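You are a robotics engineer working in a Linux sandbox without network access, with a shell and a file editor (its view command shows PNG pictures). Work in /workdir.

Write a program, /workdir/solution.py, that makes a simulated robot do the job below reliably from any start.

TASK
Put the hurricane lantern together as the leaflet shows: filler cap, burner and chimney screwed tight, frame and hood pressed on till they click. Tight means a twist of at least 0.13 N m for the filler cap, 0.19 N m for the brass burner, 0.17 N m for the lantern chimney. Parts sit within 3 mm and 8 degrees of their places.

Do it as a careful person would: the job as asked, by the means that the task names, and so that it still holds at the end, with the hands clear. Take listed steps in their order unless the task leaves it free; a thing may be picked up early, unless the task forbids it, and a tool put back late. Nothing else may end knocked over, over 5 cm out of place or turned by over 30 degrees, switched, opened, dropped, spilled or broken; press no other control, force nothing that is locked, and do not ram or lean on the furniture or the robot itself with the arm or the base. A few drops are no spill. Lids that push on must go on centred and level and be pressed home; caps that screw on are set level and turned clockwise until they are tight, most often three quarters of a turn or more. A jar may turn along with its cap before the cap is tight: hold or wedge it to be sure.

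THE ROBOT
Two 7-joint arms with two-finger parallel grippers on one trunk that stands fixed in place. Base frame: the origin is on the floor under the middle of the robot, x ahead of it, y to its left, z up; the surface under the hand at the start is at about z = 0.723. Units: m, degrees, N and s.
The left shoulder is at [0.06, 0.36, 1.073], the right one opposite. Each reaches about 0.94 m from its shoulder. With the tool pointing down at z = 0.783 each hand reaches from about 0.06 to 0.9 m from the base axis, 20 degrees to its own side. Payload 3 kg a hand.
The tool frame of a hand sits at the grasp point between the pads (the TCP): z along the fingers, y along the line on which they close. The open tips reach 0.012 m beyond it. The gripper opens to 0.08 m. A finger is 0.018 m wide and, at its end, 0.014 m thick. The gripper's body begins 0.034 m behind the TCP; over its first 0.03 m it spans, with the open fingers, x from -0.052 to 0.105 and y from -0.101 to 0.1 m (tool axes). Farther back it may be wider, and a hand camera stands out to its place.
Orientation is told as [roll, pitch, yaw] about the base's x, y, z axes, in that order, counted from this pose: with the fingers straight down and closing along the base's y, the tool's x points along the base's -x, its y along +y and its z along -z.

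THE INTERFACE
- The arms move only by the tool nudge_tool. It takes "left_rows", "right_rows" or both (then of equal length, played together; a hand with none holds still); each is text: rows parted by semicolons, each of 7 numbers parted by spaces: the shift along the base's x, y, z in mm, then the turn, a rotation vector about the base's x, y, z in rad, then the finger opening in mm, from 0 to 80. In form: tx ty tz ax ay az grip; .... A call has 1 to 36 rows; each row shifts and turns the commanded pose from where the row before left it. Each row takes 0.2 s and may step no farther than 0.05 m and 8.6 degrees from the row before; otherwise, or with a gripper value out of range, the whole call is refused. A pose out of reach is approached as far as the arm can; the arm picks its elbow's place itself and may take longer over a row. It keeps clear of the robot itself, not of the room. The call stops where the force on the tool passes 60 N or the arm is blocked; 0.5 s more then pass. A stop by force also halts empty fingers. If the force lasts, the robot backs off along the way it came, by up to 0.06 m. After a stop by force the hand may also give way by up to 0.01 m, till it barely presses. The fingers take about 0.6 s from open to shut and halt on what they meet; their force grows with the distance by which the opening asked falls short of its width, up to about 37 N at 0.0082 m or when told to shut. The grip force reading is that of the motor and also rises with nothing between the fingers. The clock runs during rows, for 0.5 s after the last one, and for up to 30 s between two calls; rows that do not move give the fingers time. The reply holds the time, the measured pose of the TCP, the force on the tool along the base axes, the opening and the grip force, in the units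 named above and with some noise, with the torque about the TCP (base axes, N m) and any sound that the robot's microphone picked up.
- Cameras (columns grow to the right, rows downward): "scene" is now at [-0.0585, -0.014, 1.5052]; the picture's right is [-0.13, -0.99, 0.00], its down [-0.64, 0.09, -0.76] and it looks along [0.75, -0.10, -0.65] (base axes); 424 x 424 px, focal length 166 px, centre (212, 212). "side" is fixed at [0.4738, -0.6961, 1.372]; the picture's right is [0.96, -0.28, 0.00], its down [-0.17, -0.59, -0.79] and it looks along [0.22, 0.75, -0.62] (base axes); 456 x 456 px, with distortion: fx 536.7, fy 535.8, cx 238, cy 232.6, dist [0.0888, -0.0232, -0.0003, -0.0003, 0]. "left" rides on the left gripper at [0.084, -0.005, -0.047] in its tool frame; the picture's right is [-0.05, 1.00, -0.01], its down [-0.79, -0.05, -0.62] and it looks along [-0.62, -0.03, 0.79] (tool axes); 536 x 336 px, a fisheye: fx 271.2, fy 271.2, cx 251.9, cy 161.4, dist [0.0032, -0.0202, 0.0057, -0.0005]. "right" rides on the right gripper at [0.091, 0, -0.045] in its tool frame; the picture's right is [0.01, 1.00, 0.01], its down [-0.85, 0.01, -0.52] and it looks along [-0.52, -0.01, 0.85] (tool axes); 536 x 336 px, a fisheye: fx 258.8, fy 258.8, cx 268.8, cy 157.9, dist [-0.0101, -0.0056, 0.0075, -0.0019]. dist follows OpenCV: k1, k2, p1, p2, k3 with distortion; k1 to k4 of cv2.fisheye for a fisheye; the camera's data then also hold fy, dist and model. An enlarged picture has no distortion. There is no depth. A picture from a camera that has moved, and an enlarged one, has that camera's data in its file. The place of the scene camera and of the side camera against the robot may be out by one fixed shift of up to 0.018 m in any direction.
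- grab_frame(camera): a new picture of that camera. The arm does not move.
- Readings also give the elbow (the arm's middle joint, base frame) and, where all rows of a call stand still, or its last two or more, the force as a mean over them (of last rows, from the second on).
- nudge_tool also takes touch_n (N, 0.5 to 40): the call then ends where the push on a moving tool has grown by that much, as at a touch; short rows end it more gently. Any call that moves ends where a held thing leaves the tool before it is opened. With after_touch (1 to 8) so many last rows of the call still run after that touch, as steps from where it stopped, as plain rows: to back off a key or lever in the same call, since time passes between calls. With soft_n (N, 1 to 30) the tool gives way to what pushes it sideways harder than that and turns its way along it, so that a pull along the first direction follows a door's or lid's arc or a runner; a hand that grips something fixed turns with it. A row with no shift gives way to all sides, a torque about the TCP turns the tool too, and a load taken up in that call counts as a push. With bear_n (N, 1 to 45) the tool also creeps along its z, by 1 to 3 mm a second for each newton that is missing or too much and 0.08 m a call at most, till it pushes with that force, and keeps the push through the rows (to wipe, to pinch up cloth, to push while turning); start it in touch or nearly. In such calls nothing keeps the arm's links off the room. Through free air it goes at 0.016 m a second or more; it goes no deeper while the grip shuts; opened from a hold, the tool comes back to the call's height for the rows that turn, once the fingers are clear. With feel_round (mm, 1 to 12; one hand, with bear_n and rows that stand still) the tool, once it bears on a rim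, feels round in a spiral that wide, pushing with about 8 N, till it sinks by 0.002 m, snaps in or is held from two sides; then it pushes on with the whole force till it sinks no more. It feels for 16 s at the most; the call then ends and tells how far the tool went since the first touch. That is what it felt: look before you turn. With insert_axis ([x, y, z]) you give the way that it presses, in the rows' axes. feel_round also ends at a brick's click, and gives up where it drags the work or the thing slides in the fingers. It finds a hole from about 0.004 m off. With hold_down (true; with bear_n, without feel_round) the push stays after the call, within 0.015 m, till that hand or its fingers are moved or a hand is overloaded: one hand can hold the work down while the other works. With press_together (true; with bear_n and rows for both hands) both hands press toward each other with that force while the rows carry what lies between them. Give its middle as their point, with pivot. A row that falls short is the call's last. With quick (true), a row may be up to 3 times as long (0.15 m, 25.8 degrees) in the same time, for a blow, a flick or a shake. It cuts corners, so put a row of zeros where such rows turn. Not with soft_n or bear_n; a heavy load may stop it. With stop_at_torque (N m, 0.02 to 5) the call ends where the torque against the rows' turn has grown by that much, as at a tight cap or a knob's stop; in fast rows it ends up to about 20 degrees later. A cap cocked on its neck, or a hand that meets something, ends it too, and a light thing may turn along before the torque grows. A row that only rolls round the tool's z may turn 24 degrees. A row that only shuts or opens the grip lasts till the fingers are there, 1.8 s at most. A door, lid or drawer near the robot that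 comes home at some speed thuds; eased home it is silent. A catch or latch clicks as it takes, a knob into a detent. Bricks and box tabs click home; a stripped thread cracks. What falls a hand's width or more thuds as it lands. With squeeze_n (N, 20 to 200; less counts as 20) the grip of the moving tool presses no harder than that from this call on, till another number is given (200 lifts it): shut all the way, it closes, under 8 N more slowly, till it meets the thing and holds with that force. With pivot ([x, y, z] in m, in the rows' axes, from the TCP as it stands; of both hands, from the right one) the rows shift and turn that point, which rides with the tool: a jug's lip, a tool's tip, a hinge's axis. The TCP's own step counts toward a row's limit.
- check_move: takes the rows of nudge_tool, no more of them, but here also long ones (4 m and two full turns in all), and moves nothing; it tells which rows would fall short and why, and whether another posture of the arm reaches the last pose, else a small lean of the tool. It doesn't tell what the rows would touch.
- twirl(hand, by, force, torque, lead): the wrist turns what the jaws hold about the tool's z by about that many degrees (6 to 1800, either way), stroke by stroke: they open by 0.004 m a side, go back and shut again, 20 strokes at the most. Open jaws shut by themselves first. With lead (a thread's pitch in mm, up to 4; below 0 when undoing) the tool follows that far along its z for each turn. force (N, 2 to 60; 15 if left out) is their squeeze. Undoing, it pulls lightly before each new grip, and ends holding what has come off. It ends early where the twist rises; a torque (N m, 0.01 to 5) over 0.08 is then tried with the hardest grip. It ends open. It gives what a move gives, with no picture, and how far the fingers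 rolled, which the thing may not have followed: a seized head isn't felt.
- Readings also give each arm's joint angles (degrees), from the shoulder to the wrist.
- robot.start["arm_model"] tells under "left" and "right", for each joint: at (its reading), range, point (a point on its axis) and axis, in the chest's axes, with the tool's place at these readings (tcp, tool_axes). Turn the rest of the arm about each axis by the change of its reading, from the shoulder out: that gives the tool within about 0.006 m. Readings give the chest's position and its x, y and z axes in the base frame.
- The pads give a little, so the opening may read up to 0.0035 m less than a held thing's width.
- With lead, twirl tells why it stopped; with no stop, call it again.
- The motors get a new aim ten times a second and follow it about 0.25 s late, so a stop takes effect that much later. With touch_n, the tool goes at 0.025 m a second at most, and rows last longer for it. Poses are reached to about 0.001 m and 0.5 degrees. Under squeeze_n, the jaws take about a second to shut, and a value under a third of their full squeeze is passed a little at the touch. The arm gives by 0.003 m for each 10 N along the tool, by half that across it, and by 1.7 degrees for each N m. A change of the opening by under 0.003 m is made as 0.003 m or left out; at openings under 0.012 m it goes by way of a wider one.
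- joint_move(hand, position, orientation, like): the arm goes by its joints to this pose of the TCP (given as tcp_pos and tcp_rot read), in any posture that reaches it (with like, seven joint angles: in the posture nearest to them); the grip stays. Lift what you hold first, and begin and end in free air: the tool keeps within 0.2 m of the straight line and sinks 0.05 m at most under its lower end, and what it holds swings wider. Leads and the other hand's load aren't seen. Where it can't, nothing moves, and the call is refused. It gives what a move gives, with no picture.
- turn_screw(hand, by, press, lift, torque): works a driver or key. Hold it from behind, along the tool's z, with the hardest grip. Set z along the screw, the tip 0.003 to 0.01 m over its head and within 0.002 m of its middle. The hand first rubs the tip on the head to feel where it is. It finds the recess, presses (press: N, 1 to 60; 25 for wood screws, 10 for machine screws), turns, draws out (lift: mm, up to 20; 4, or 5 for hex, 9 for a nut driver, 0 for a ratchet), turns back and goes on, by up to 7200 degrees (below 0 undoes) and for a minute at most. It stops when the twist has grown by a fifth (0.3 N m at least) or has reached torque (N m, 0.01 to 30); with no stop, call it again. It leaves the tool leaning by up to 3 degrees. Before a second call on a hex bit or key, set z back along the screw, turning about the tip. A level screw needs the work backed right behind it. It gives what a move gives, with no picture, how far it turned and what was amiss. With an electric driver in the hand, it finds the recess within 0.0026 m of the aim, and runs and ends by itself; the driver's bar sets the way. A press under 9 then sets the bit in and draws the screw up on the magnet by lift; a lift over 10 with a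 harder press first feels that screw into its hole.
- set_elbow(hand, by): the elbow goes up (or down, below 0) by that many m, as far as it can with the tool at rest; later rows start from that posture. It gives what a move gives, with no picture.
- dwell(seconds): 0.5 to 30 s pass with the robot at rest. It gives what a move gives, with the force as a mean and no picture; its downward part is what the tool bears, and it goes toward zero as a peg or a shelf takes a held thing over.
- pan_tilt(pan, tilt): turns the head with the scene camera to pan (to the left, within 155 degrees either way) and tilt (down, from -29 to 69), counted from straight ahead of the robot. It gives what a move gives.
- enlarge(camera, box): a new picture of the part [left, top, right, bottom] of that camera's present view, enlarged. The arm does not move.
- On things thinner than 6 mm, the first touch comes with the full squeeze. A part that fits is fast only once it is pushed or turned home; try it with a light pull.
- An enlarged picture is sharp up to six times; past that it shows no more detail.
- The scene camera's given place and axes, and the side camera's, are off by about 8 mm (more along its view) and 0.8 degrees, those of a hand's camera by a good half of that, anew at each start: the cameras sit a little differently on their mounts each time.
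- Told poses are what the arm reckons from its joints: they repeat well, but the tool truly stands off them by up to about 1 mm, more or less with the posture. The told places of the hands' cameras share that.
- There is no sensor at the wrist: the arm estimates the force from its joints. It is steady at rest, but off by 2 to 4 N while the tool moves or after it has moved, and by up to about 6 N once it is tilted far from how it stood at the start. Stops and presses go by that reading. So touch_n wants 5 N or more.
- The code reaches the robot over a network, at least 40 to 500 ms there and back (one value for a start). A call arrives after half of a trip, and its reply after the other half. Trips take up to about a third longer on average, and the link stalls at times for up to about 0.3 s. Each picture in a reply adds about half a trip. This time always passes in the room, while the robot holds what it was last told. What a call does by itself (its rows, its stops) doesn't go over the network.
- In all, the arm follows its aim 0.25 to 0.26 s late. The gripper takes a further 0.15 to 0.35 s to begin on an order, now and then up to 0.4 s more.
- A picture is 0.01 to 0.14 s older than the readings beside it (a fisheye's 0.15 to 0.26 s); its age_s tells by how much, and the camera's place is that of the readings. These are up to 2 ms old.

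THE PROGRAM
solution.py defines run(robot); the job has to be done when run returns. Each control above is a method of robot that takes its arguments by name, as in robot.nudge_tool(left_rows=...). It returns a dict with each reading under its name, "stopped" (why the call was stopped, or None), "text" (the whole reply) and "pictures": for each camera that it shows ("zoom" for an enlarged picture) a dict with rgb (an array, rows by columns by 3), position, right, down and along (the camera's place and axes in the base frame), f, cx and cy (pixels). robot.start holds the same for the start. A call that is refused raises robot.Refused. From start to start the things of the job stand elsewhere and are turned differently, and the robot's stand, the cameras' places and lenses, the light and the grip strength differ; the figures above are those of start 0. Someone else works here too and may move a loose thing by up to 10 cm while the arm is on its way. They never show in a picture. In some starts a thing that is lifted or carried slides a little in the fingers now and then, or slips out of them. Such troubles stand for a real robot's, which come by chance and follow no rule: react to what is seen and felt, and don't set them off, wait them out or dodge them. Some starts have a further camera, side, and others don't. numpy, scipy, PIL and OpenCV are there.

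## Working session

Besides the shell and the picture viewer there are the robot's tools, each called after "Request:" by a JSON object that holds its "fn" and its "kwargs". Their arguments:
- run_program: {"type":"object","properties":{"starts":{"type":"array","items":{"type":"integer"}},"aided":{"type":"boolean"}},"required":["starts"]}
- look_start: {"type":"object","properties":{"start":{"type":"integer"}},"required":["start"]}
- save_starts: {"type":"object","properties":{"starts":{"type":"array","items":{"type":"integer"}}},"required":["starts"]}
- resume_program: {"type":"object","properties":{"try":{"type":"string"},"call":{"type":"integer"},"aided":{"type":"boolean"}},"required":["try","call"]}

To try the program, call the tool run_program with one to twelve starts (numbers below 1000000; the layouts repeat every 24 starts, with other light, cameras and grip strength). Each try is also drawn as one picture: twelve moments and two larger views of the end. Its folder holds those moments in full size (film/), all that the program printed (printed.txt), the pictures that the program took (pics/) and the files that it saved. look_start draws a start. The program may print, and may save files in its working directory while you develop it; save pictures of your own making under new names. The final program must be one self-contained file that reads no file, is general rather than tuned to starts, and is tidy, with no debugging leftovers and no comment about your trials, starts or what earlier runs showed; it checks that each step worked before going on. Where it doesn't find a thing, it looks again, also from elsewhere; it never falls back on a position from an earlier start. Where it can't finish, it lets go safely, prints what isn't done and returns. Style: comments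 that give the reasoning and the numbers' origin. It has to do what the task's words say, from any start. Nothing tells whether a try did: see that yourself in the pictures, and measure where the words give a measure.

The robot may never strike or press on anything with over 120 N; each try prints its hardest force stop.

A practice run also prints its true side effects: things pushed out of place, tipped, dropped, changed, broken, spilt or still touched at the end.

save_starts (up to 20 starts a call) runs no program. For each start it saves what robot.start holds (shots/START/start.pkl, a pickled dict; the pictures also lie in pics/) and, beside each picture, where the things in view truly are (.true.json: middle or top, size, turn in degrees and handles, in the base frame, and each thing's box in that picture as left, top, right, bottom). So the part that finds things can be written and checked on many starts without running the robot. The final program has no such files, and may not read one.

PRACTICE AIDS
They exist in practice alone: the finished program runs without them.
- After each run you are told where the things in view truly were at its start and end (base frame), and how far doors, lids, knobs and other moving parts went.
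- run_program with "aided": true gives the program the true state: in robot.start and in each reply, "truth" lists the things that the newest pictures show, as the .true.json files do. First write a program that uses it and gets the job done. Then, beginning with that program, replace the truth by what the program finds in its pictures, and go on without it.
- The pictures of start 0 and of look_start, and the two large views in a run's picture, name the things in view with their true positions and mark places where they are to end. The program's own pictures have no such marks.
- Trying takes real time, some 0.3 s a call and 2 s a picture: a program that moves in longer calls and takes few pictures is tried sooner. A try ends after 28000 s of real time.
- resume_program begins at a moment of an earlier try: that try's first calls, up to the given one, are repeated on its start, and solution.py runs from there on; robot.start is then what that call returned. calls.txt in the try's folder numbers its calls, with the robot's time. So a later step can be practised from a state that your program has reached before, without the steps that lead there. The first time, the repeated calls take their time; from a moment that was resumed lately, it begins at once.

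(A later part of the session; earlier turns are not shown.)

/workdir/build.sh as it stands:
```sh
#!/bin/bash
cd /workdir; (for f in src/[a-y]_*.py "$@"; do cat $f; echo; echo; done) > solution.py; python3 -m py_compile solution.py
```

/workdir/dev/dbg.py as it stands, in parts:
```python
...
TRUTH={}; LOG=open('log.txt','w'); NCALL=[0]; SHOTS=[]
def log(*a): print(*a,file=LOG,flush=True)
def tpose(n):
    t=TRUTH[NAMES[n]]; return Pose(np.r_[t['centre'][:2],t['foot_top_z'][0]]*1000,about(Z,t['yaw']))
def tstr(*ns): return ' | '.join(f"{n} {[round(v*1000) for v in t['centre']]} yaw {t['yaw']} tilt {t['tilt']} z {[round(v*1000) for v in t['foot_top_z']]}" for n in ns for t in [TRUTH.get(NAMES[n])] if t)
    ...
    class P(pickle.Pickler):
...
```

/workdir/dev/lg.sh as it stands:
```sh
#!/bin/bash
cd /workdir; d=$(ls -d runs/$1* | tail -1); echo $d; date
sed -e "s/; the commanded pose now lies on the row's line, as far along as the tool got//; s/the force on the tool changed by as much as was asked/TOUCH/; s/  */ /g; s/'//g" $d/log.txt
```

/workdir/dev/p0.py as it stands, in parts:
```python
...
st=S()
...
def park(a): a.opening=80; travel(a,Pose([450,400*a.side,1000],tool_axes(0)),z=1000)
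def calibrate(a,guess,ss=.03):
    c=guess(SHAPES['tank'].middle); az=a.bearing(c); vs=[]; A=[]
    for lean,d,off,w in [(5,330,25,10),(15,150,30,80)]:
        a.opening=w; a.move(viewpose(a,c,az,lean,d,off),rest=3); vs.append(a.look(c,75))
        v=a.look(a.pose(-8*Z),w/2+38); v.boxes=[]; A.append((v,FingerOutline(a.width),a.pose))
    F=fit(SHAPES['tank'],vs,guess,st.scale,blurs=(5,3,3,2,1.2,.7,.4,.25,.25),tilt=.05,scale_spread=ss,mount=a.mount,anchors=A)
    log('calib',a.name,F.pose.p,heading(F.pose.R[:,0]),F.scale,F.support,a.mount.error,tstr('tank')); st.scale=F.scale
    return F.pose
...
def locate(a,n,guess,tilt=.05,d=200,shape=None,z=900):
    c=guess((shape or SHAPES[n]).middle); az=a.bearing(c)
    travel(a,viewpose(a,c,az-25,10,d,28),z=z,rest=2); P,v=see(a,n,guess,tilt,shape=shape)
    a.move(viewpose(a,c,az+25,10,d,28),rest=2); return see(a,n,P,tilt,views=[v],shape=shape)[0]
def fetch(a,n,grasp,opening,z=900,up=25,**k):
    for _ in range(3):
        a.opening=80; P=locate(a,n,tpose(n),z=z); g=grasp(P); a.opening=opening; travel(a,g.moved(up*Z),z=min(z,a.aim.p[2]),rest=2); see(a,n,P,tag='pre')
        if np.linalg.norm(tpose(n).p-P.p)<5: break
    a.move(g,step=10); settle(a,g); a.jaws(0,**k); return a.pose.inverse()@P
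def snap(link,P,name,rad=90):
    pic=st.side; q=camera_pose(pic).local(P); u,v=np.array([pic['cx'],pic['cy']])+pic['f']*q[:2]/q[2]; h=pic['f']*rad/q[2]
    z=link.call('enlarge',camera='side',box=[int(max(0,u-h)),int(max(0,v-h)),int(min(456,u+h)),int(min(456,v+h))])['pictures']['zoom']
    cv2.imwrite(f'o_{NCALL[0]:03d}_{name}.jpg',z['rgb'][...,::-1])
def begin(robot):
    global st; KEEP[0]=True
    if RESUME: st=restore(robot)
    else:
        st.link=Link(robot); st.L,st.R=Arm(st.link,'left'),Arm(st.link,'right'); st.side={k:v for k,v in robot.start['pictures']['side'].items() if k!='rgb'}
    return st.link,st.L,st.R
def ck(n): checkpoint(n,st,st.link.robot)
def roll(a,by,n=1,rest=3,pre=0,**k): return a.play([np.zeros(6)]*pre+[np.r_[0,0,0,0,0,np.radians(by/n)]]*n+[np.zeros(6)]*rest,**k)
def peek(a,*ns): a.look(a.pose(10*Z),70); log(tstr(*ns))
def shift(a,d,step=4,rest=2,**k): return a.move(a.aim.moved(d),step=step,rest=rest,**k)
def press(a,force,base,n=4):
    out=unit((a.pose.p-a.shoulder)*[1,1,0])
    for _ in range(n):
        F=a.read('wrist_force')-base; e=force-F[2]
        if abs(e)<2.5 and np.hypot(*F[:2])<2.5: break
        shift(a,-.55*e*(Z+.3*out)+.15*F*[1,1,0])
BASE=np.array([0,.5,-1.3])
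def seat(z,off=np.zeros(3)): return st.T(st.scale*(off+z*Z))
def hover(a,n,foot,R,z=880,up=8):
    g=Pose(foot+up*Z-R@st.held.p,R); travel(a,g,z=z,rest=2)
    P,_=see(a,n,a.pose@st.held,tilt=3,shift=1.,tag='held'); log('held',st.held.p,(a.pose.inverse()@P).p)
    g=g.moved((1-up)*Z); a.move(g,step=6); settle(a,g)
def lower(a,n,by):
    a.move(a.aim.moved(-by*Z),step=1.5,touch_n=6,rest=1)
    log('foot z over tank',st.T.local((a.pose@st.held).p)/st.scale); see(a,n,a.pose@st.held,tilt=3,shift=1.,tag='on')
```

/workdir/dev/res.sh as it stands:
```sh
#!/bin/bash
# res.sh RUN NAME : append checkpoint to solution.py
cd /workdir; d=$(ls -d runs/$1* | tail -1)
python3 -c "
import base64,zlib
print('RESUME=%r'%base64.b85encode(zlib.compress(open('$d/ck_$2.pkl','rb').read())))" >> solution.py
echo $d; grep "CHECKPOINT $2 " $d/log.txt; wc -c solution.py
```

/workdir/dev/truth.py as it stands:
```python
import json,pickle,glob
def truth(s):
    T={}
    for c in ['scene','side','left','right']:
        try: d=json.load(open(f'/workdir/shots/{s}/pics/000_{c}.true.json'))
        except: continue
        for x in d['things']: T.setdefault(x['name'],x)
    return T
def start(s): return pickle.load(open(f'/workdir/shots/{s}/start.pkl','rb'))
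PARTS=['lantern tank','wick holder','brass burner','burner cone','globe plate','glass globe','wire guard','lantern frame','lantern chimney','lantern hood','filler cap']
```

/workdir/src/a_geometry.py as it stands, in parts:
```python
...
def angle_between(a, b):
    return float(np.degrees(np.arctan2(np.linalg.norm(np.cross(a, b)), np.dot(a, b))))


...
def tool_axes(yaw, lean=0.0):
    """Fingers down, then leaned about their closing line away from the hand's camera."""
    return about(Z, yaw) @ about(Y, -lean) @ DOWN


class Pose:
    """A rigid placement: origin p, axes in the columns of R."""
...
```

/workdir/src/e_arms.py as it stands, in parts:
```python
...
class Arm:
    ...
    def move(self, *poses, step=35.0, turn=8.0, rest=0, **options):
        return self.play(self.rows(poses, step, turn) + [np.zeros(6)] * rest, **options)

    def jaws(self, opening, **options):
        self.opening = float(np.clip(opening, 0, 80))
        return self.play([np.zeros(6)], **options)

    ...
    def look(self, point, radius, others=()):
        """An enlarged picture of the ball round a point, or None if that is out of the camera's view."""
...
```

View /workdir/view/a.png

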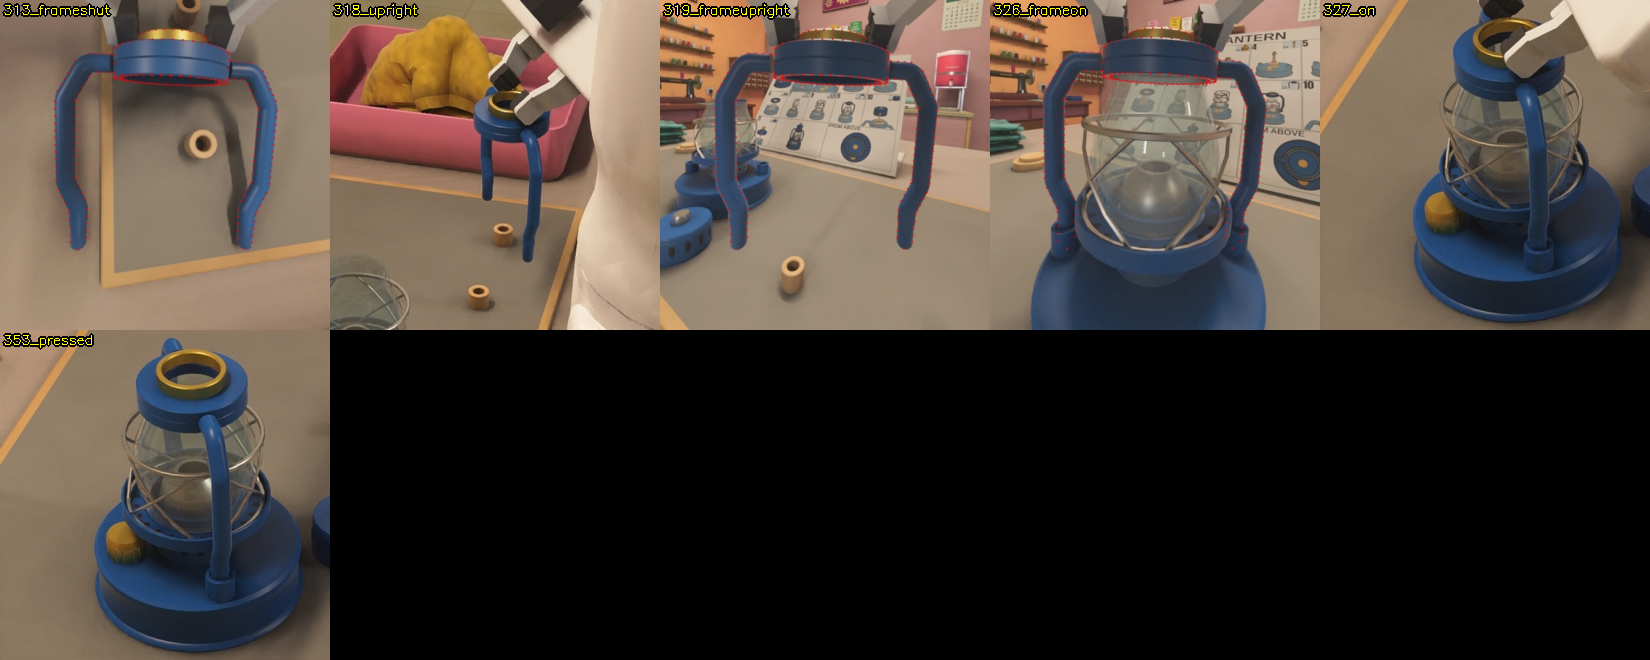

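```bash
cd /workdir
cat > dev/p7.py <<'E'
def run(robot):
    link,L,R=begin(robot); s=st.scale; park(R); st.T=T=locate(L,'tank',tpose('tank'),d=330,z=1000)
    st.held=fetch(R if 0 else L,'chimney',lambda P:Pose(P(26*Z),tool_axes(40,0)),58,z=980)
    hover(L,'chimney',seat(148.3),tool_axes(95),z=940); ck('c_over'); lower(L,'chimney',14); y0=T.R[:,0]; done=False
    for k in range(5):
        press(L,6,BASE)
        for j in range(4):
            roll(L,-70,4); L.look(seat(90),120); log(tstr('tank','chimney'))
            done=angle_between(y0,tpose('tank').R[:,0])>8
            if done: break
        if done: break
        press(L,0,BASE,1); L.jaws(58); roll(L,280,13); L.jaws(0)
    for f in (10,15,20): press(L,f,BASE); roll(L,-5,3); L.look(seat(90),120); log(tstr('tank','chimney'))
    press(L,0,BASE,2); L.jaws(58); shift(L,30*Z,step=15); st.T=T=locate(L,'tank',tpose('tank'),d=330,z=1000); locate(L,'chimney',tpose('chimney'),z=1000); ck('chimney')
    st.held=fetch(L,'hood',lambda P:Pose(P(30*Z),tool_axes(-25)),34,z=1000)
    hover(L,'hood',seat(174),tool_axes(-25),z=980); lower(L,'hood',14)
    for f in (10,20,30): press(L,f,BASE,1); peek(L,'hood')
    press(L,0,BASE,2); L.jaws(40); shift(L,30*Z,step=15); locate(L,'hood',tpose('hood'),z=1000); snap(link,seat(90),'done',120); park(L); ck('hood')
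E
./build.sh dev/dbg.py dev/p0.py dev/p7.py; dev/res.sh 016 frame
```

```text
runs/016_start20
CHECKPOINT frame call 353
44782 solution.py
```

Request:
{"fn": "resume_program", "kwargs": {"try": "016_start20", "call": 353, "aided": true}}

```text
start 20: the program ran to its end; ended at 613 s after 108 calls; force stops 0; side effects: none; picture: runs/017_start20/film.png
truly, at the start (base frame, m): lantern tank middle [0.784, 0.091, 0.75], turned -172.0 degrees; wick holder middle [0.843, 0.235, 0.753], turned -144.0 degrees; burner cone middle [0.7, 0.179, 0.751], turned -173.0 degrees; globe plate middle [0.766, 0.33, 0.743], turned 48.0 degrees; glass globe middle [0.73, -0.104, 0.763], turned -10.0 degrees; wire guard middle [0.861, -0.177, 0.751], turned 148.0 degrees; filler cap middle [0.682, 0.287, 0.734], turned -130.0 degrees; brass burner middle [0.592, 0.222, 0.742], turned 95.0 degrees; lantern frame middle [0.672, -0.208, 0.745], turned -180.0 degrees; lantern chimney middle [0.648, 0.0, 0.743], turned -35.0 degrees; lantern hood middle [0.55, 0.032, 0.735], turned 105.0 degrees
truly, at the end (base frame, m): lantern tank middle [0.718, 0.06, 0.75], turned 112.0 degrees; burner cone middle [0.719, 0.06, 0.784], turned 127.0 degrees; globe plate middle [0.718, 0.06, 0.788], turned 28.0 degrees; glass globe middle [0.718, 0.06, 0.823], turned -15.0 degrees; wire guard middle [0.718, 0.06, 0.811], turned 152.0 degrees; filler cap middle [0.756, 0.075, 0.767], turned -60.0 degrees; lantern frame middle [0.718, 0.06, 0.817], turned 112.0 degrees; lantern chimney middle [0.718, 0.06, 0.884], turned -115.0 degrees; lantern hood middle [0.718, 0.06, 0.907], turned 105.0 degrees; teal pile middle [0.721, 0.528, 0.77], turned -84.0 degrees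; folded baby t-shirt middle [0.728, 0.527, 0.75], turned -84.0 degrees; folded baby t-shirt middle [0.723, 0.528, 0.73], turned -85.0 degrees; yellow baby t-shirt middle [0.821, -0.41, 0.756], its own corners (two of the hem, then the upper outer ends) [[0.789, -0.433, 0.731], [0.768, -0.371, 0.726], [0.774, -0.355, 0.725], [0.891, -0.453, 0.725]], the middle of its top edge [0.806, -0.376, 0.758], 21% lying open
```

```bash
cd /workdir; dev/lg.sh | grep -v 'w79\|w80' | sed 's/ g6[0-9.]*//; s/tilt 0 z .727, 77..//; s/nudge t[0-9.]*//' | cut -c1-200
```

```text
runs/017_start20
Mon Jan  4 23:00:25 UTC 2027
see tank [719.7 59.97 726.43] d [-0.3 0.97 -0.57] axis [ 0.01 -0.01] yaw 127.6 0.42 tank [720, 59, 750] yaw 128.0 
see tank [719.81 59.9 726.49] d [ 0.11 -0.07 0.05] axis [ 0.03 -0.01] yaw 127.5 0.4 tank [720, 59, 750] yaw 128.0 
see chimney [647.89 0.17 725.96] d [-0.11 1.17 -1.04] axis [ 0. -0.] yaw -34.0 0.81 chimney [648, -1, 743] yaw -34.0 tilt 0 z [727, 759]
see chimney [647.81 0.44 726.49] d [-0.08 0.27 0.53] axis [ 0.01 -0.01] yaw -34.0 0.78 chimney [648, -1, 743] yaw -34.0 tilt 0 z [727, 759]
 #363  l [647.3 1.5 777.6] [-0.2 0. 40.1] F[ 0.7 0.1 -1.2] M[-0.02 0.07 0.08] w57.8 g0.0 
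see chimney pre [648.17 -0.14 726.78] d [ 0.35 -0.58 0.29] axis [ 0.01 -0. ] yaw -34.0 0.73 chimney [648, -1, 743] yaw -34.0 tilt 0 z [727, 759]
 #365  l [647.2 1.5 752.6] [-0.2 0. 40.1] F[ 0.8 -0.4 -1.8] M[0.16 0.04 0.21] w57.8 g0.0 
 #366  l [647.9 0.7 752.7] [-0.2 0. 40.1] F[ 0.8 0.2 -2. ] M[0.09 0.03 0.21] w57.8 g0.1 
 #367  l [648.1 -0.2 752.8] [-0.2 0. 40.1] F[ 0.9 0.2 -1.7] M[0.11 0.08 0.17] w45.2 
 #368  l [719.6 59.8 908.4] [-0.1 -0.2 94.8] F[ 1.3 -0.2 -1.5] M[-0.02 0.26 0.09] w45.2 
see chimney held [719.61 60.04 882.44] d [0.75 0.02 0.35] axis [-0.13 0.04] yaw 20.7 0.74 chimney [719, 59, 899] yaw 20.0 tilt 0 z [883, 915]
held [-0.19 0.77 26.31] [-0.15 0.01 25.96]
 #370  l [720. 60.2 902.3] [-0.1 -0.2 94.8] F[ 1.1 -0.3 -2. ] M[-0.02 0.2 0.08] w45.2 
 #371  l [720.9 60.3 900.7] [-0.1 -0.2 94.8] F[ 0.5 -0.5 -1.6] M[-0.04 0.18 0.11] w45.2 
 #372  l [721. 59.2 901.8] [-0.1 -0.2 94.8] F[ 0.6 -0.3 -1.9] M[-0.02 0.18 0.09] w45.2 
CHECKPOINT c_over call 372
 #373  {touch_n: 6} l [721. 59.3 901. ] [-0.1 -0.2 94.8] F[ 1. 0. -1.8] M[-0.05 0.19 0.09] w45.2 ["stopped in row 4 (left hand): TOUCH"]
foot z over tank [ -0.5 -0.08 148.7 ]
see chimney on [720.68 59.24 874.87] d [ 0.42 -0.28 0.17] axis [-0.08 0.04] yaw 20.7 0.77 chimney [721, 59, 892] yaw 20.0 tilt 0 z [875, 908]
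 #375  l [720.7 59.3 901. ] [-0.3 -0.2 94.7] F[ 1.9 -1.1 4.3] M[0.03 0.24 0.09] w45.2 
 #376  l [719.8 59.9 897.9] [ 0. -0.1 25.3] F[ 0.2 2.1 -0.3] M[0.02 0. 0.13] w45.2 
tank [720, 59, 750] yaw 128.0  | chimney [720, 59, 888] yaw -49.0 tilt 0 z [872, 905]
 #378  l [719.8 59.6 897.5] [ -0.2 -0.1 -44.8] F[ 0. 1. -0.6] M[0.1 0.06 0.02] w45.2 
tank [720, 58, 750] yaw 126.0  | chimney [720, 58, 888] yaw -120.0 tilt 0 z [872, 904]
 #380  l [719.3 59.5 897.2] [ -0.1 -0.3 -115.1] F[-0.5 0.7 -0.6] M[ 0.14 0.02 -0.01] w45.2 
tank [719, 58, 750] yaw 125.0  | chimney [719, 59, 888] yaw 170.0 tilt 0 z [871, 904]
 #382  l [720.2 59.7 896.9] [ 0. -0.2 175.4] F[-1.2 0.9 -3.2] M[ 0.18 -0.17 0.14] w45.2 
tank [719, 59, 750] yaw 124.0  | chimney [720, 59, 887] yaw 101.0 tilt 0 z [871, 904]
 #384  l [720.1 59.2 897.9] [ -0.2 -0.2 174.9] F[-0.7 0.8 -1.2] M[-0.04 -0.08 0.1 ] w58.1 g0.1 
 #385  l [720.1 59.6 897.6] [-0.2 -0.1 94.9] F[ 0.3 -0.5 -1.6] M[0.09 0.09 0.07] w58.1 g0.0 
 #386  l [720.1 59.5 897.7] [-0.2 -0.1 94.9] F[ 0.4 -0.4 -1.5] M[0.08 0.08 0.07] w45.9 
 #387  l [720. 59.5 897.6] [-0.3 -0.1 94.9] F[1.6 0. 3.3] M[0.11 0.13 0.05] w45.9 
 #388  l [720. 59.3 897.3] [-0.2 -0.1 24.9] F[1.2 1.3 3.6] M[-0.05 0.03 0.14] w45.9 
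tank [720, 59, 750] yaw 124.0  | chimney [720, 59, 887] yaw 30.0 tilt 0 z [871, 903]
 #390  l [719.6 59.5 896.9] [ -0.1 -0.3 -45. ] F[ 2.5 -1.6 4.8] M[-0.02 0.28 0.03] w45.9 
tank [719, 59, 750] yaw 124.0  | chimney [719, 59, 886] yaw -40.0 tilt 0 z [870, 903]
 #392  l [719.6 59.2 896.5] [ -0.1 -0.2 -115. ] F[-0.8 -1.6 2.1] M[0.13 0.02 0.02] w45.9 
tank [719, 58, 750] yaw 124.0  | chimney [719, 59, 886] yaw -110.0 tilt 0 z [870, 902]
 #394  l [719.3 59.2 896.2] [ -0.1 -0.2 174.8] F[0.4 0. 3. ] M[0.03 0.16 0. ] w45.9 
tank [719, 58, 750] yaw 124.0  | chimney [719, 59, 886] yaw -180.0 tilt 0 z [869, 902]
 #396  l [719.3 59.2 896.2] [ -0.1 -0.2 174.8] F[ 0.7 0.6 -0.2] M[ 0. 0.12 -0.01] w45.9 
 #397  l [719.3 59.2 896.1] [ -0.1 -0.2 174.8] F[ 0.2 0.5 -0.3] M[0. 0.09 0. ] w57.8 g0.1 
 #398  l [719.1 59.6 896.2] [-0.4 -0.1 94.9] F[-0.3 0.5 -1.2] M[-0.1 -0.02 0.09] w57.8 g0.0 
 #399  l [719.3 59.6 896.3] [-0.4 -0.1 94.9] F[-0.1 0.3 -1.1] M[-0.09 -0.01 0.09] w45.9 
 #400  l [719.2 59.6 896.3] [-0.4 -0.1 94.9] F[1. 0.7 4.4] M[-0.07 0.02 0.07] w45.9 
 #401  l [719.3 59.4 895.9] [-0.4 -0.2 25.2] F[2.3 0.2 4.2] M[0.07 0.12 0.11] w45.9 
tank [719, 58, 750] yaw 124.0  | chimney [719, 58, 885] yaw 110.0 tilt 0 z [869, 902]
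 #403  l [719.1 59.3 895.7] [ -0.3 -0.2 -44.9] F[ 1.6 -1.8 3. ] M[0.09 0.24 0.21] w45.9 
tank [719, 58, 750] yaw 124.0  | chimney [719, 58, 885] yaw 40.0 tilt 0 z [869, 901]
 #405  l [718.6 59. 895.3] [ -0.3 -0.2 -115. ] F[ 0.8 -1.9 2.4] M[0.11 0.15 0.12] w45.9 
tank [719, 58, 750] yaw 124.0  | chimney [719, 58, 885] yaw -30.0 tilt 0 z [868, 901]
 #407  l [718.3 59.4 894.9] [ -0.4 -0.1 175.3] F[-0.3 0.4 3. ] M[0.01 0.06 0.19] w45.9 
tank [719, 59, 750] yaw 114.0  | chimney [719, 59, 884] yaw -100.0 tilt 0 z [868, 900]
 #409  l [718.2 59.4 894.9] [ -0.4 0. 175.3] F[ 0.9 -0.2 7.5] M[0.04 0.09 0.19] w45.9 
 #410  l [717.9 59.7 894.8] [ -0.4 0. 170.4] F[ 0.5 -0.1 7.9] M[ 0.04 -0.04 0.22] w45.9 
tank [718, 59, 750] yaw 113.0  | chimney [718, 59, 884] yaw -104.0 tilt 0 z [868, 900]
 #412  l [717.9 59.7 894.8] [ -0.4 0. 170.3] F[-0.6 0.6 12.7] M[0.06 0. 0.21] w45.9 
 #413  l [718. 59.8 894.8] [ -0.3 0.1 165.5] F[-0.7 0.6 11.6] M[0.04 0.05 0.26] w45.9 
tank [718, 59, 750] yaw 113.0  | chimney [718, 59, 884] yaw -109.0 tilt 0 z [868, 900]
 #415  l [717.9 59.9 894.8] [ -0.3 0.2 165.4] F[ 0.6 -0.6 17.4] M[0.07 0.13 0.23] w45.9 
 #416  l [717.8 59.9 894.8] [ -0.3 0.3 161.1] F[-1. 1.1 18.3] M[0.08 0.08 0.5 ] w45.9 
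tank [718, 59, 750] yaw 113.0  | chimney [718, 59, 884] yaw -114.0 tilt 0 z [868, 900]
 #418  l [718.4 60.1 894.9] [ -0.3 0. 160.4] F[-0.4 1.4 1.7] M[ 0.01 -0.12 0.13] w45.9 
 #419  l [718.9 60.3 895.1] [ -0.3 -0.1 160.2] F[-1.8 0.8 -1. ] M[ 0.03 -0.1 0.05] w45.9 
 #420  l [718.8 60.2 895.1] [ -0.3 -0.1 160.2] F[-0.4 0.6 -0.9] M[-0.03 0.01 0.04] w57.8 g0.1 
 #421  l [718.4 60.4 925.6] [ -0.3 -0.1 160.2] F[-0.6 0.2 -1.2] M[ 0.04 -0.14 -0.02] w57.8 g0.0 
 #422  l [646.5 143.7 977.3] [ 0. -10. -49.2] F[-0.3 -0.2 0. ] M[0.02 0. 0.02] w57.8 g0.0 
see tank [717.95 60.06 725.88] d [-0.05 0.06 -1.12] axis [ 0.01 -0.02] yaw 111.7 0.42 tank [718, 60, 750] yaw 112.0 
 #424  l [608.2 59.9 977.2] [ -0.2 -10.1 0.7] F[0.6 0.5 0.9] M[0.07 0.05 0.06] w57.8 g0.0 
see tank [718.13 60.03 726.09] d [ 0.18 -0.03 0.21] axis [ 0.02 -0.01] yaw 111.8 0.37 tank [718, 60, 750] yaw 112.0 
 #426  l [ 698.8 82.4 1009.1] [ -0.2 -9.8 -49.2] F[ 0.3 -1.1 -0.9] M[0.11 0.04 0.07] w57.8 g0.1 
see chimney [718.43 60.43 867.08] d [ 0.43 0.43 -0.92] axis [ 0. -0.] yaw -115.0 0.78 chimney [718, 60, 884] yaw -115.0 tilt 0 z [868, 900]
 #428  l [ 687.9 61. 1009.6] [ 0.1 -10.1 0.7] F[-0.8 1.1 -1.6] M[-0.02 -0.02 0.06] w57.8 g0.1 
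see chimney [718.61 60.2 866.79] d [ 0.17 -0.23 -0.29] axis [ 0.01 -0. ] yaw -115.0 0.79 chimney [718, 60, 884] yaw -115.0 tilt 0 z [868, 900]
CHECKPOINT chimney call 429
see hood [549.44 32.25 718.85] d [-0.56 0.25 -1.15] axis [0. 0.] yaw 105.0 0.88 hood [550, 32, 735] yaw 105.0 tilt 0 z [720, 749]
see hood [549.39 32.48 719.32] d [-0.05 0.22 0.47] axis [0. 0.] yaw 105.0 0.86 hood [550, 32, 735] yaw 105.0 tilt 0 z [720, 749]
 #434  l [547.9 34.3 774.1] [ 0. 0.1 -24.8] F[-0.9 0. -0.8] M[-0.01 -0.08 0.1 ] w34.3 g0.1 
see hood pre [549.74 32.72 719.3 ] d [ 0.35 0.24 -0.03] axis [0. 0.] yaw 105.0 0.83 hood [550, 32, 735] yaw 105.0 tilt 0 z [720, 749]
 #436  l [547.6 34.3 749.3] [ 0. 0.1 -24.8] F[-0.5 -0.3 0. ] M[ 0.03 -0.08 0.1 ] w34.3 g0.0 
 #437  l [549.6 32.3 749.5] [ 0. 0.1 -24.8] F[-0.8 1. -0.5] M[-0.11 -0.08 0.14] w34.3 g0.0 
 #438  l [549.6 32.3 749.3] [ 0. 0.1 -24.8] F[-0.8 1.1 -0.5] M[-0.12 -0.08 0.14] w17.2 
 #439  l [716.7 61. 938. ] [ 0.1 0.1 -24.8] F[ 0.2 1.4 -0.4] M[-0.14 0. 0.09] w17.2 
see hood held [716.72 61. 908.08] d [ 0.21 -0.23 0.05] axis [-0.09 -0.08] yaw 105.0 0.77 hood [716, 60, 924] yaw 105.0 tilt 0 z [909, 938]
held [ 0.21 0.08 29.98] [-0.07 -0.04 29.92]
 #441  l [716.8 60.9 930.5] [ 0.1 0.1 -24.8] F[-0.2 1.5 0. ] M[-0.12 0. 0.1 ] w17.2 
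 #442  l [718.7 60.1 931.2] [ 0.1 0.1 -24.8] F[-0.4 2. -0.3] M[-0.17 -0.06 0.08] w17.2 
 #443  l [717.7 59.4 930.1] [ 0.1 0.1 -24.8] F[ 0. 1.8 -0.5] M[-0.2 0.01 0.11] w17.2 
 #444  {touch_n: 6} l [718.3 60.1 922.7] [ 0. 0.1 -24.8] F[-0.4 1.4 0.2] M[-0.19 -0.05 0.14] w17.2 ["stopped in row 9 (left hand): TOUCH"]
foot z over tank [ 0.3 -0.01 167.18]
see hood on [718.19 60.21 892.77] d [ 0.1 -0.07 0.05] axis [0. 0.01] yaw 105.0 0.67 hood [718, 59, 908] yaw 105.0 tilt 0 z [894, 923]
 #446  l [717.9 60.3 922.6] [ 0.1 -0.2 -24.8] F[0.3 1.6 7.7] M[-0.19 -0.05 0.16] w17.2 
hood [718, 59, 908] yaw 105.0 tilt 0 z [894, 923]
 #448  l [717.5 60.4 922.2] [ 0.1 -0.6 -24.8] F[ 2.1 0.9 13.8] M[-0.21 -0.15 0.18] w17.2 
hood [718, 60, 908] yaw 105.0 tilt 1 z [893, 923]
 #450  l [717.8 60.6 921.7] [ 0.1 -1. -24.8] F[ 5.3 -0.1 23.9] M[-0.22 -0.08 0.16] w17.2 [heard: snap]
hood [718, 60, 907] yaw 105.0 tilt 0 z [893, 922]
 #452  l [718.2 60.4 921.7] [ 0.1 -0.3 -24.8] F[-0.9 2.2 5.8] M[-0.28 -0.21 0.15] w17.2 
 #453  l [718.2 60.3 921.7] [ 0. 0. -24.8] F[-1.8 2.1 -0.4] M[-0.28 -0.21 0.16] w17.2 
 #454  l [718.2 60.3 921.7] [ 0. 0. -24.8] F[-1.2 1.7 -0.6] M[-0.23 -0.13 0.16] w39.9 g0.0 
 #455  l [718.2 60.4 951.9] [ 0. 0. -24.8] F[-0.8 -0.2 -0.9] M[ 0.15 -0.07 0.07] w39.9 g0.1 
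 #456  l [ 699.3 81.8 1031.9] [ -0.1 -10.1 -49.6] F[ 0.9 0.5 -0.2] M[-0.03 0.1 0.09] w39.9 g0.0 
see hood [718.1 60.47 891.22] d [ 0.1 0.47 -1.78] axis [0. 0.] yaw 105.0 0.82 hood [718, 60, 907] yaw 105.0 tilt 0 z [893, 921]
 #458  l [ 688.5 60.1 1032.1] [ -0.1 -10.2 0.4] F[0.6 1.4 0. ] M[-0.11 0.03 -0.05] w39.9 g0.0 
see hood [718.11 60.55 891.49] d [0.01 0.08 0.27] axis [0. 0.] yaw 105.0 0.79 hood [718, 60, 907] yaw 105.0 tilt 0 z [893, 921]
CHECKPOINT hood call 461
```

View /workdir/runs/017_start20/film.png

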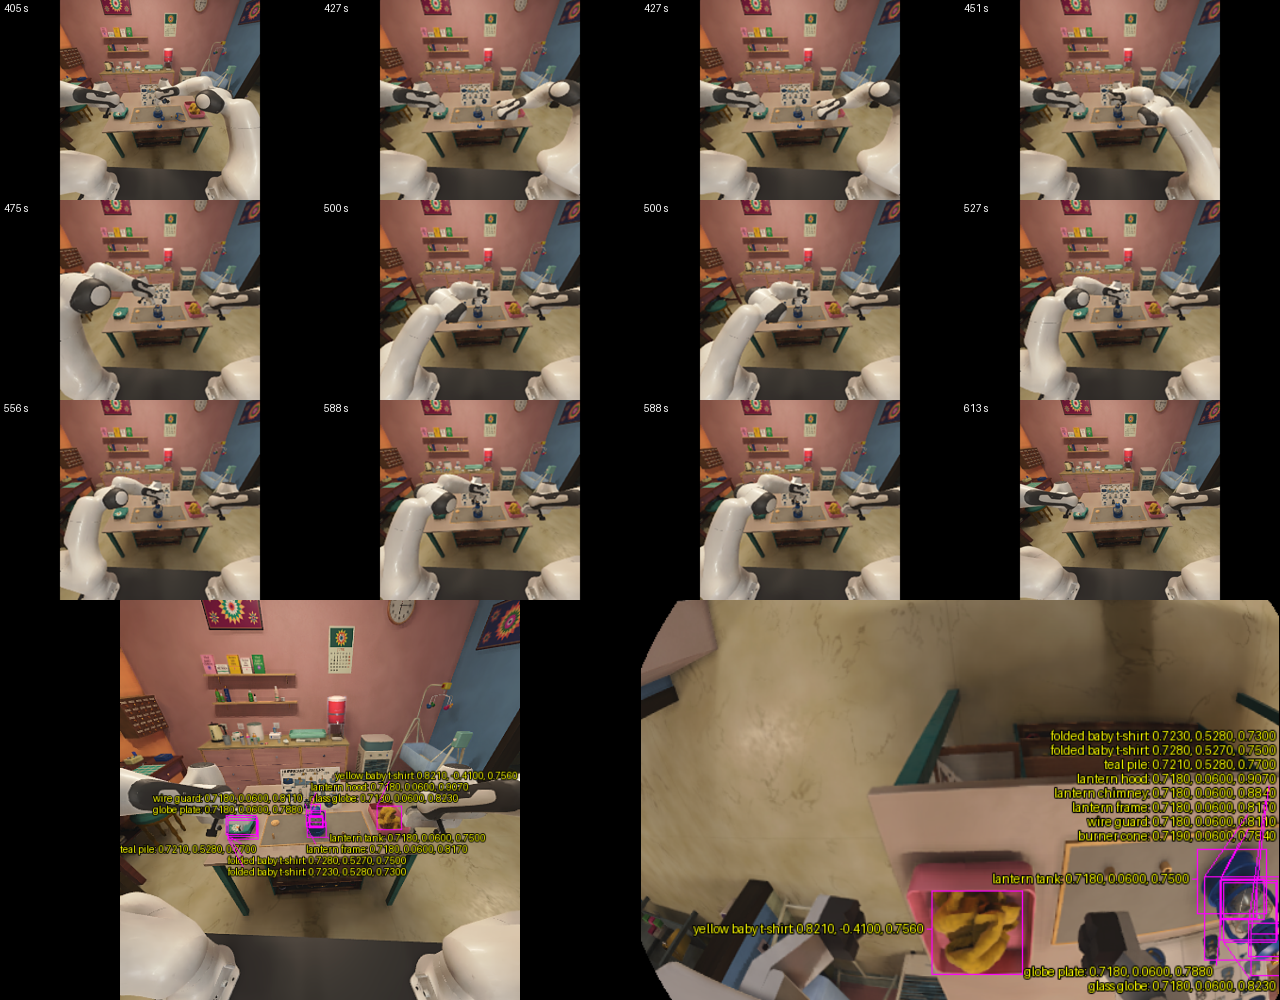

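```bash
cd /workdir
python3 - <<'E'
import sys,numpy as np; sys.path.insert(0,'/workdir/dev')
from truth import *
for s in range(0,24):
    T=truth(s); b=T.get('grey felt board')
    if not b: print(s,'no board'); continue
    a=np.radians(b['yaw']+90); R=np.array([[np.cos(a),-np.sin(a)],[np.sin(a),np.cos(a)]])
    f=lambda t:(np.round((np.array(t['centre'][:2])-b['centre'][:2])@R*1000).astype(int).tolist())
    print(s,[round(v*1000) for v in b['centre'][:2]],b['yaw']+90,[round(v*1000) for v in b['size']],[(n.split()[-1][:4],f(t))+(([round(v*1000) for v in t['size']],) if s==0 else ()) for n,t in T.items() if (n not in PARTS[1:]) and t is not b and 'shirt' not in n])
E
```

```text
0 no board
1 [753, 34] -3.0 [648, 268, 43] [('tank', [1, 80]), ('pile', [19, 469])]
2 [771, -6] -3.0 [699, 290, 47] [('tank', [9, -26]), ('bask', [28, -470]), ('pile', [20, 469])]
3 [755, 101] 2.0 [656, 272, 44] [('tank', [23, -9])]
4 [763, 64] 4.0 [661, 274, 44] [('tank', [28, 3]), ('bask', [21, -470])]
5 [732, 119] 2.0 [652, 270, 44] [('tank', [34, 4]), ('bask', [25, -470])]
6 [784, 55] 0.0 [660, 273, 44] [('tank', [3, 50]), ('bask', [24, -482]), ('pile', [5, 456])]
7 [796, 82] 1.0 [689, 286, 46] [('tank', [12, 24]), ('pile', [25, 469]), ('bask', [22, -470])]
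8 [753, 88] -6.0 [694, 288, 47] [('tank', [34, -19])]
9 [752, 3] -7.0 [650, 269, 44] [('tank', [34, -10]), ('pile', [3, 454])]
10 [757, -80] -2.0 [650, 269, 44] [('tank', [42, 18]), ('pile', [24, 468])]
11 [728, 187] 3.0 [650, 269, 44] [('tank', [83, -24])]
12 no board
13 no board
14 [760, 110] -3.0 [692, 287, 46] [('tank', [27, -23])]
15 no board
16 [743, 117] 7.0 [699, 290, 47] [('tank', [34, -15]), ('pile', [25, 468])]
17 [766, 192] 4.0 [648, 269, 44] [('tank', [16, 11]), ('pile', [2, 462]), ('bask', [17, -476])]
18 [745, 51] 5.0 [662, 274, 44] [('tank', [27, -27]), ('pile', [25, 468])]
19 no board
20 no board
21 [759, 31] 2.0 [652, 270, 44] [('tank', [15, 21]), ('pile', [19, 466])]
22 [747, 151] 2.0 [647, 268, 43] [('tank', [61, 2])]
23 [725, 184] 6.0 [699, 290, 47] [('tank', [36, -19]), ('pile', [24, 469])]
```

```bash
cd /workdir && sed -i "s/st.side={k:v for k,v in robot.start\['pictures'\]\['side'\].items()/st.side={k:v for k,v in robot.start['pictures'].get('side',{}).items()/" dev/p0.py && cat > dev/p8.py <<'E'
def run(robot):
    link,L,R=begin(robot); Rt=tool_axes(0,-8)
    def go(a,y): a.move(Pose(np.array([510,y,1120])-Rt@a.camera_seat.p,Rt),rest=2)
    def tiles(a,y):
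        TAG[0]='survey%d'%y
        for x,r in ((595,170),(815,160)):
            for dy in (-125,125): a.look(np.array([x,y+dy,727.]),r,others=[R if a is L else L])
    go(L,370); go(R,-230); tiles(L,370); tiles(R,-230); go(R,-30); tiles(R,-30); park(R); go(L,170); tiles(L,170)
    TAG[0]='cal'; calibrate(L,tpose('tank')); park(L); calibrate(R,tpose('tank')); park(R)
    pickle.dump(dict(left=L.mount.error,right=R.mount.error,scale=st.scale,truth=TRUTH),open('meta.pkl','wb'))
E
./build.sh dev/dbg.py dev/p0.py dev/p8.py
```

```text
(no output)
```

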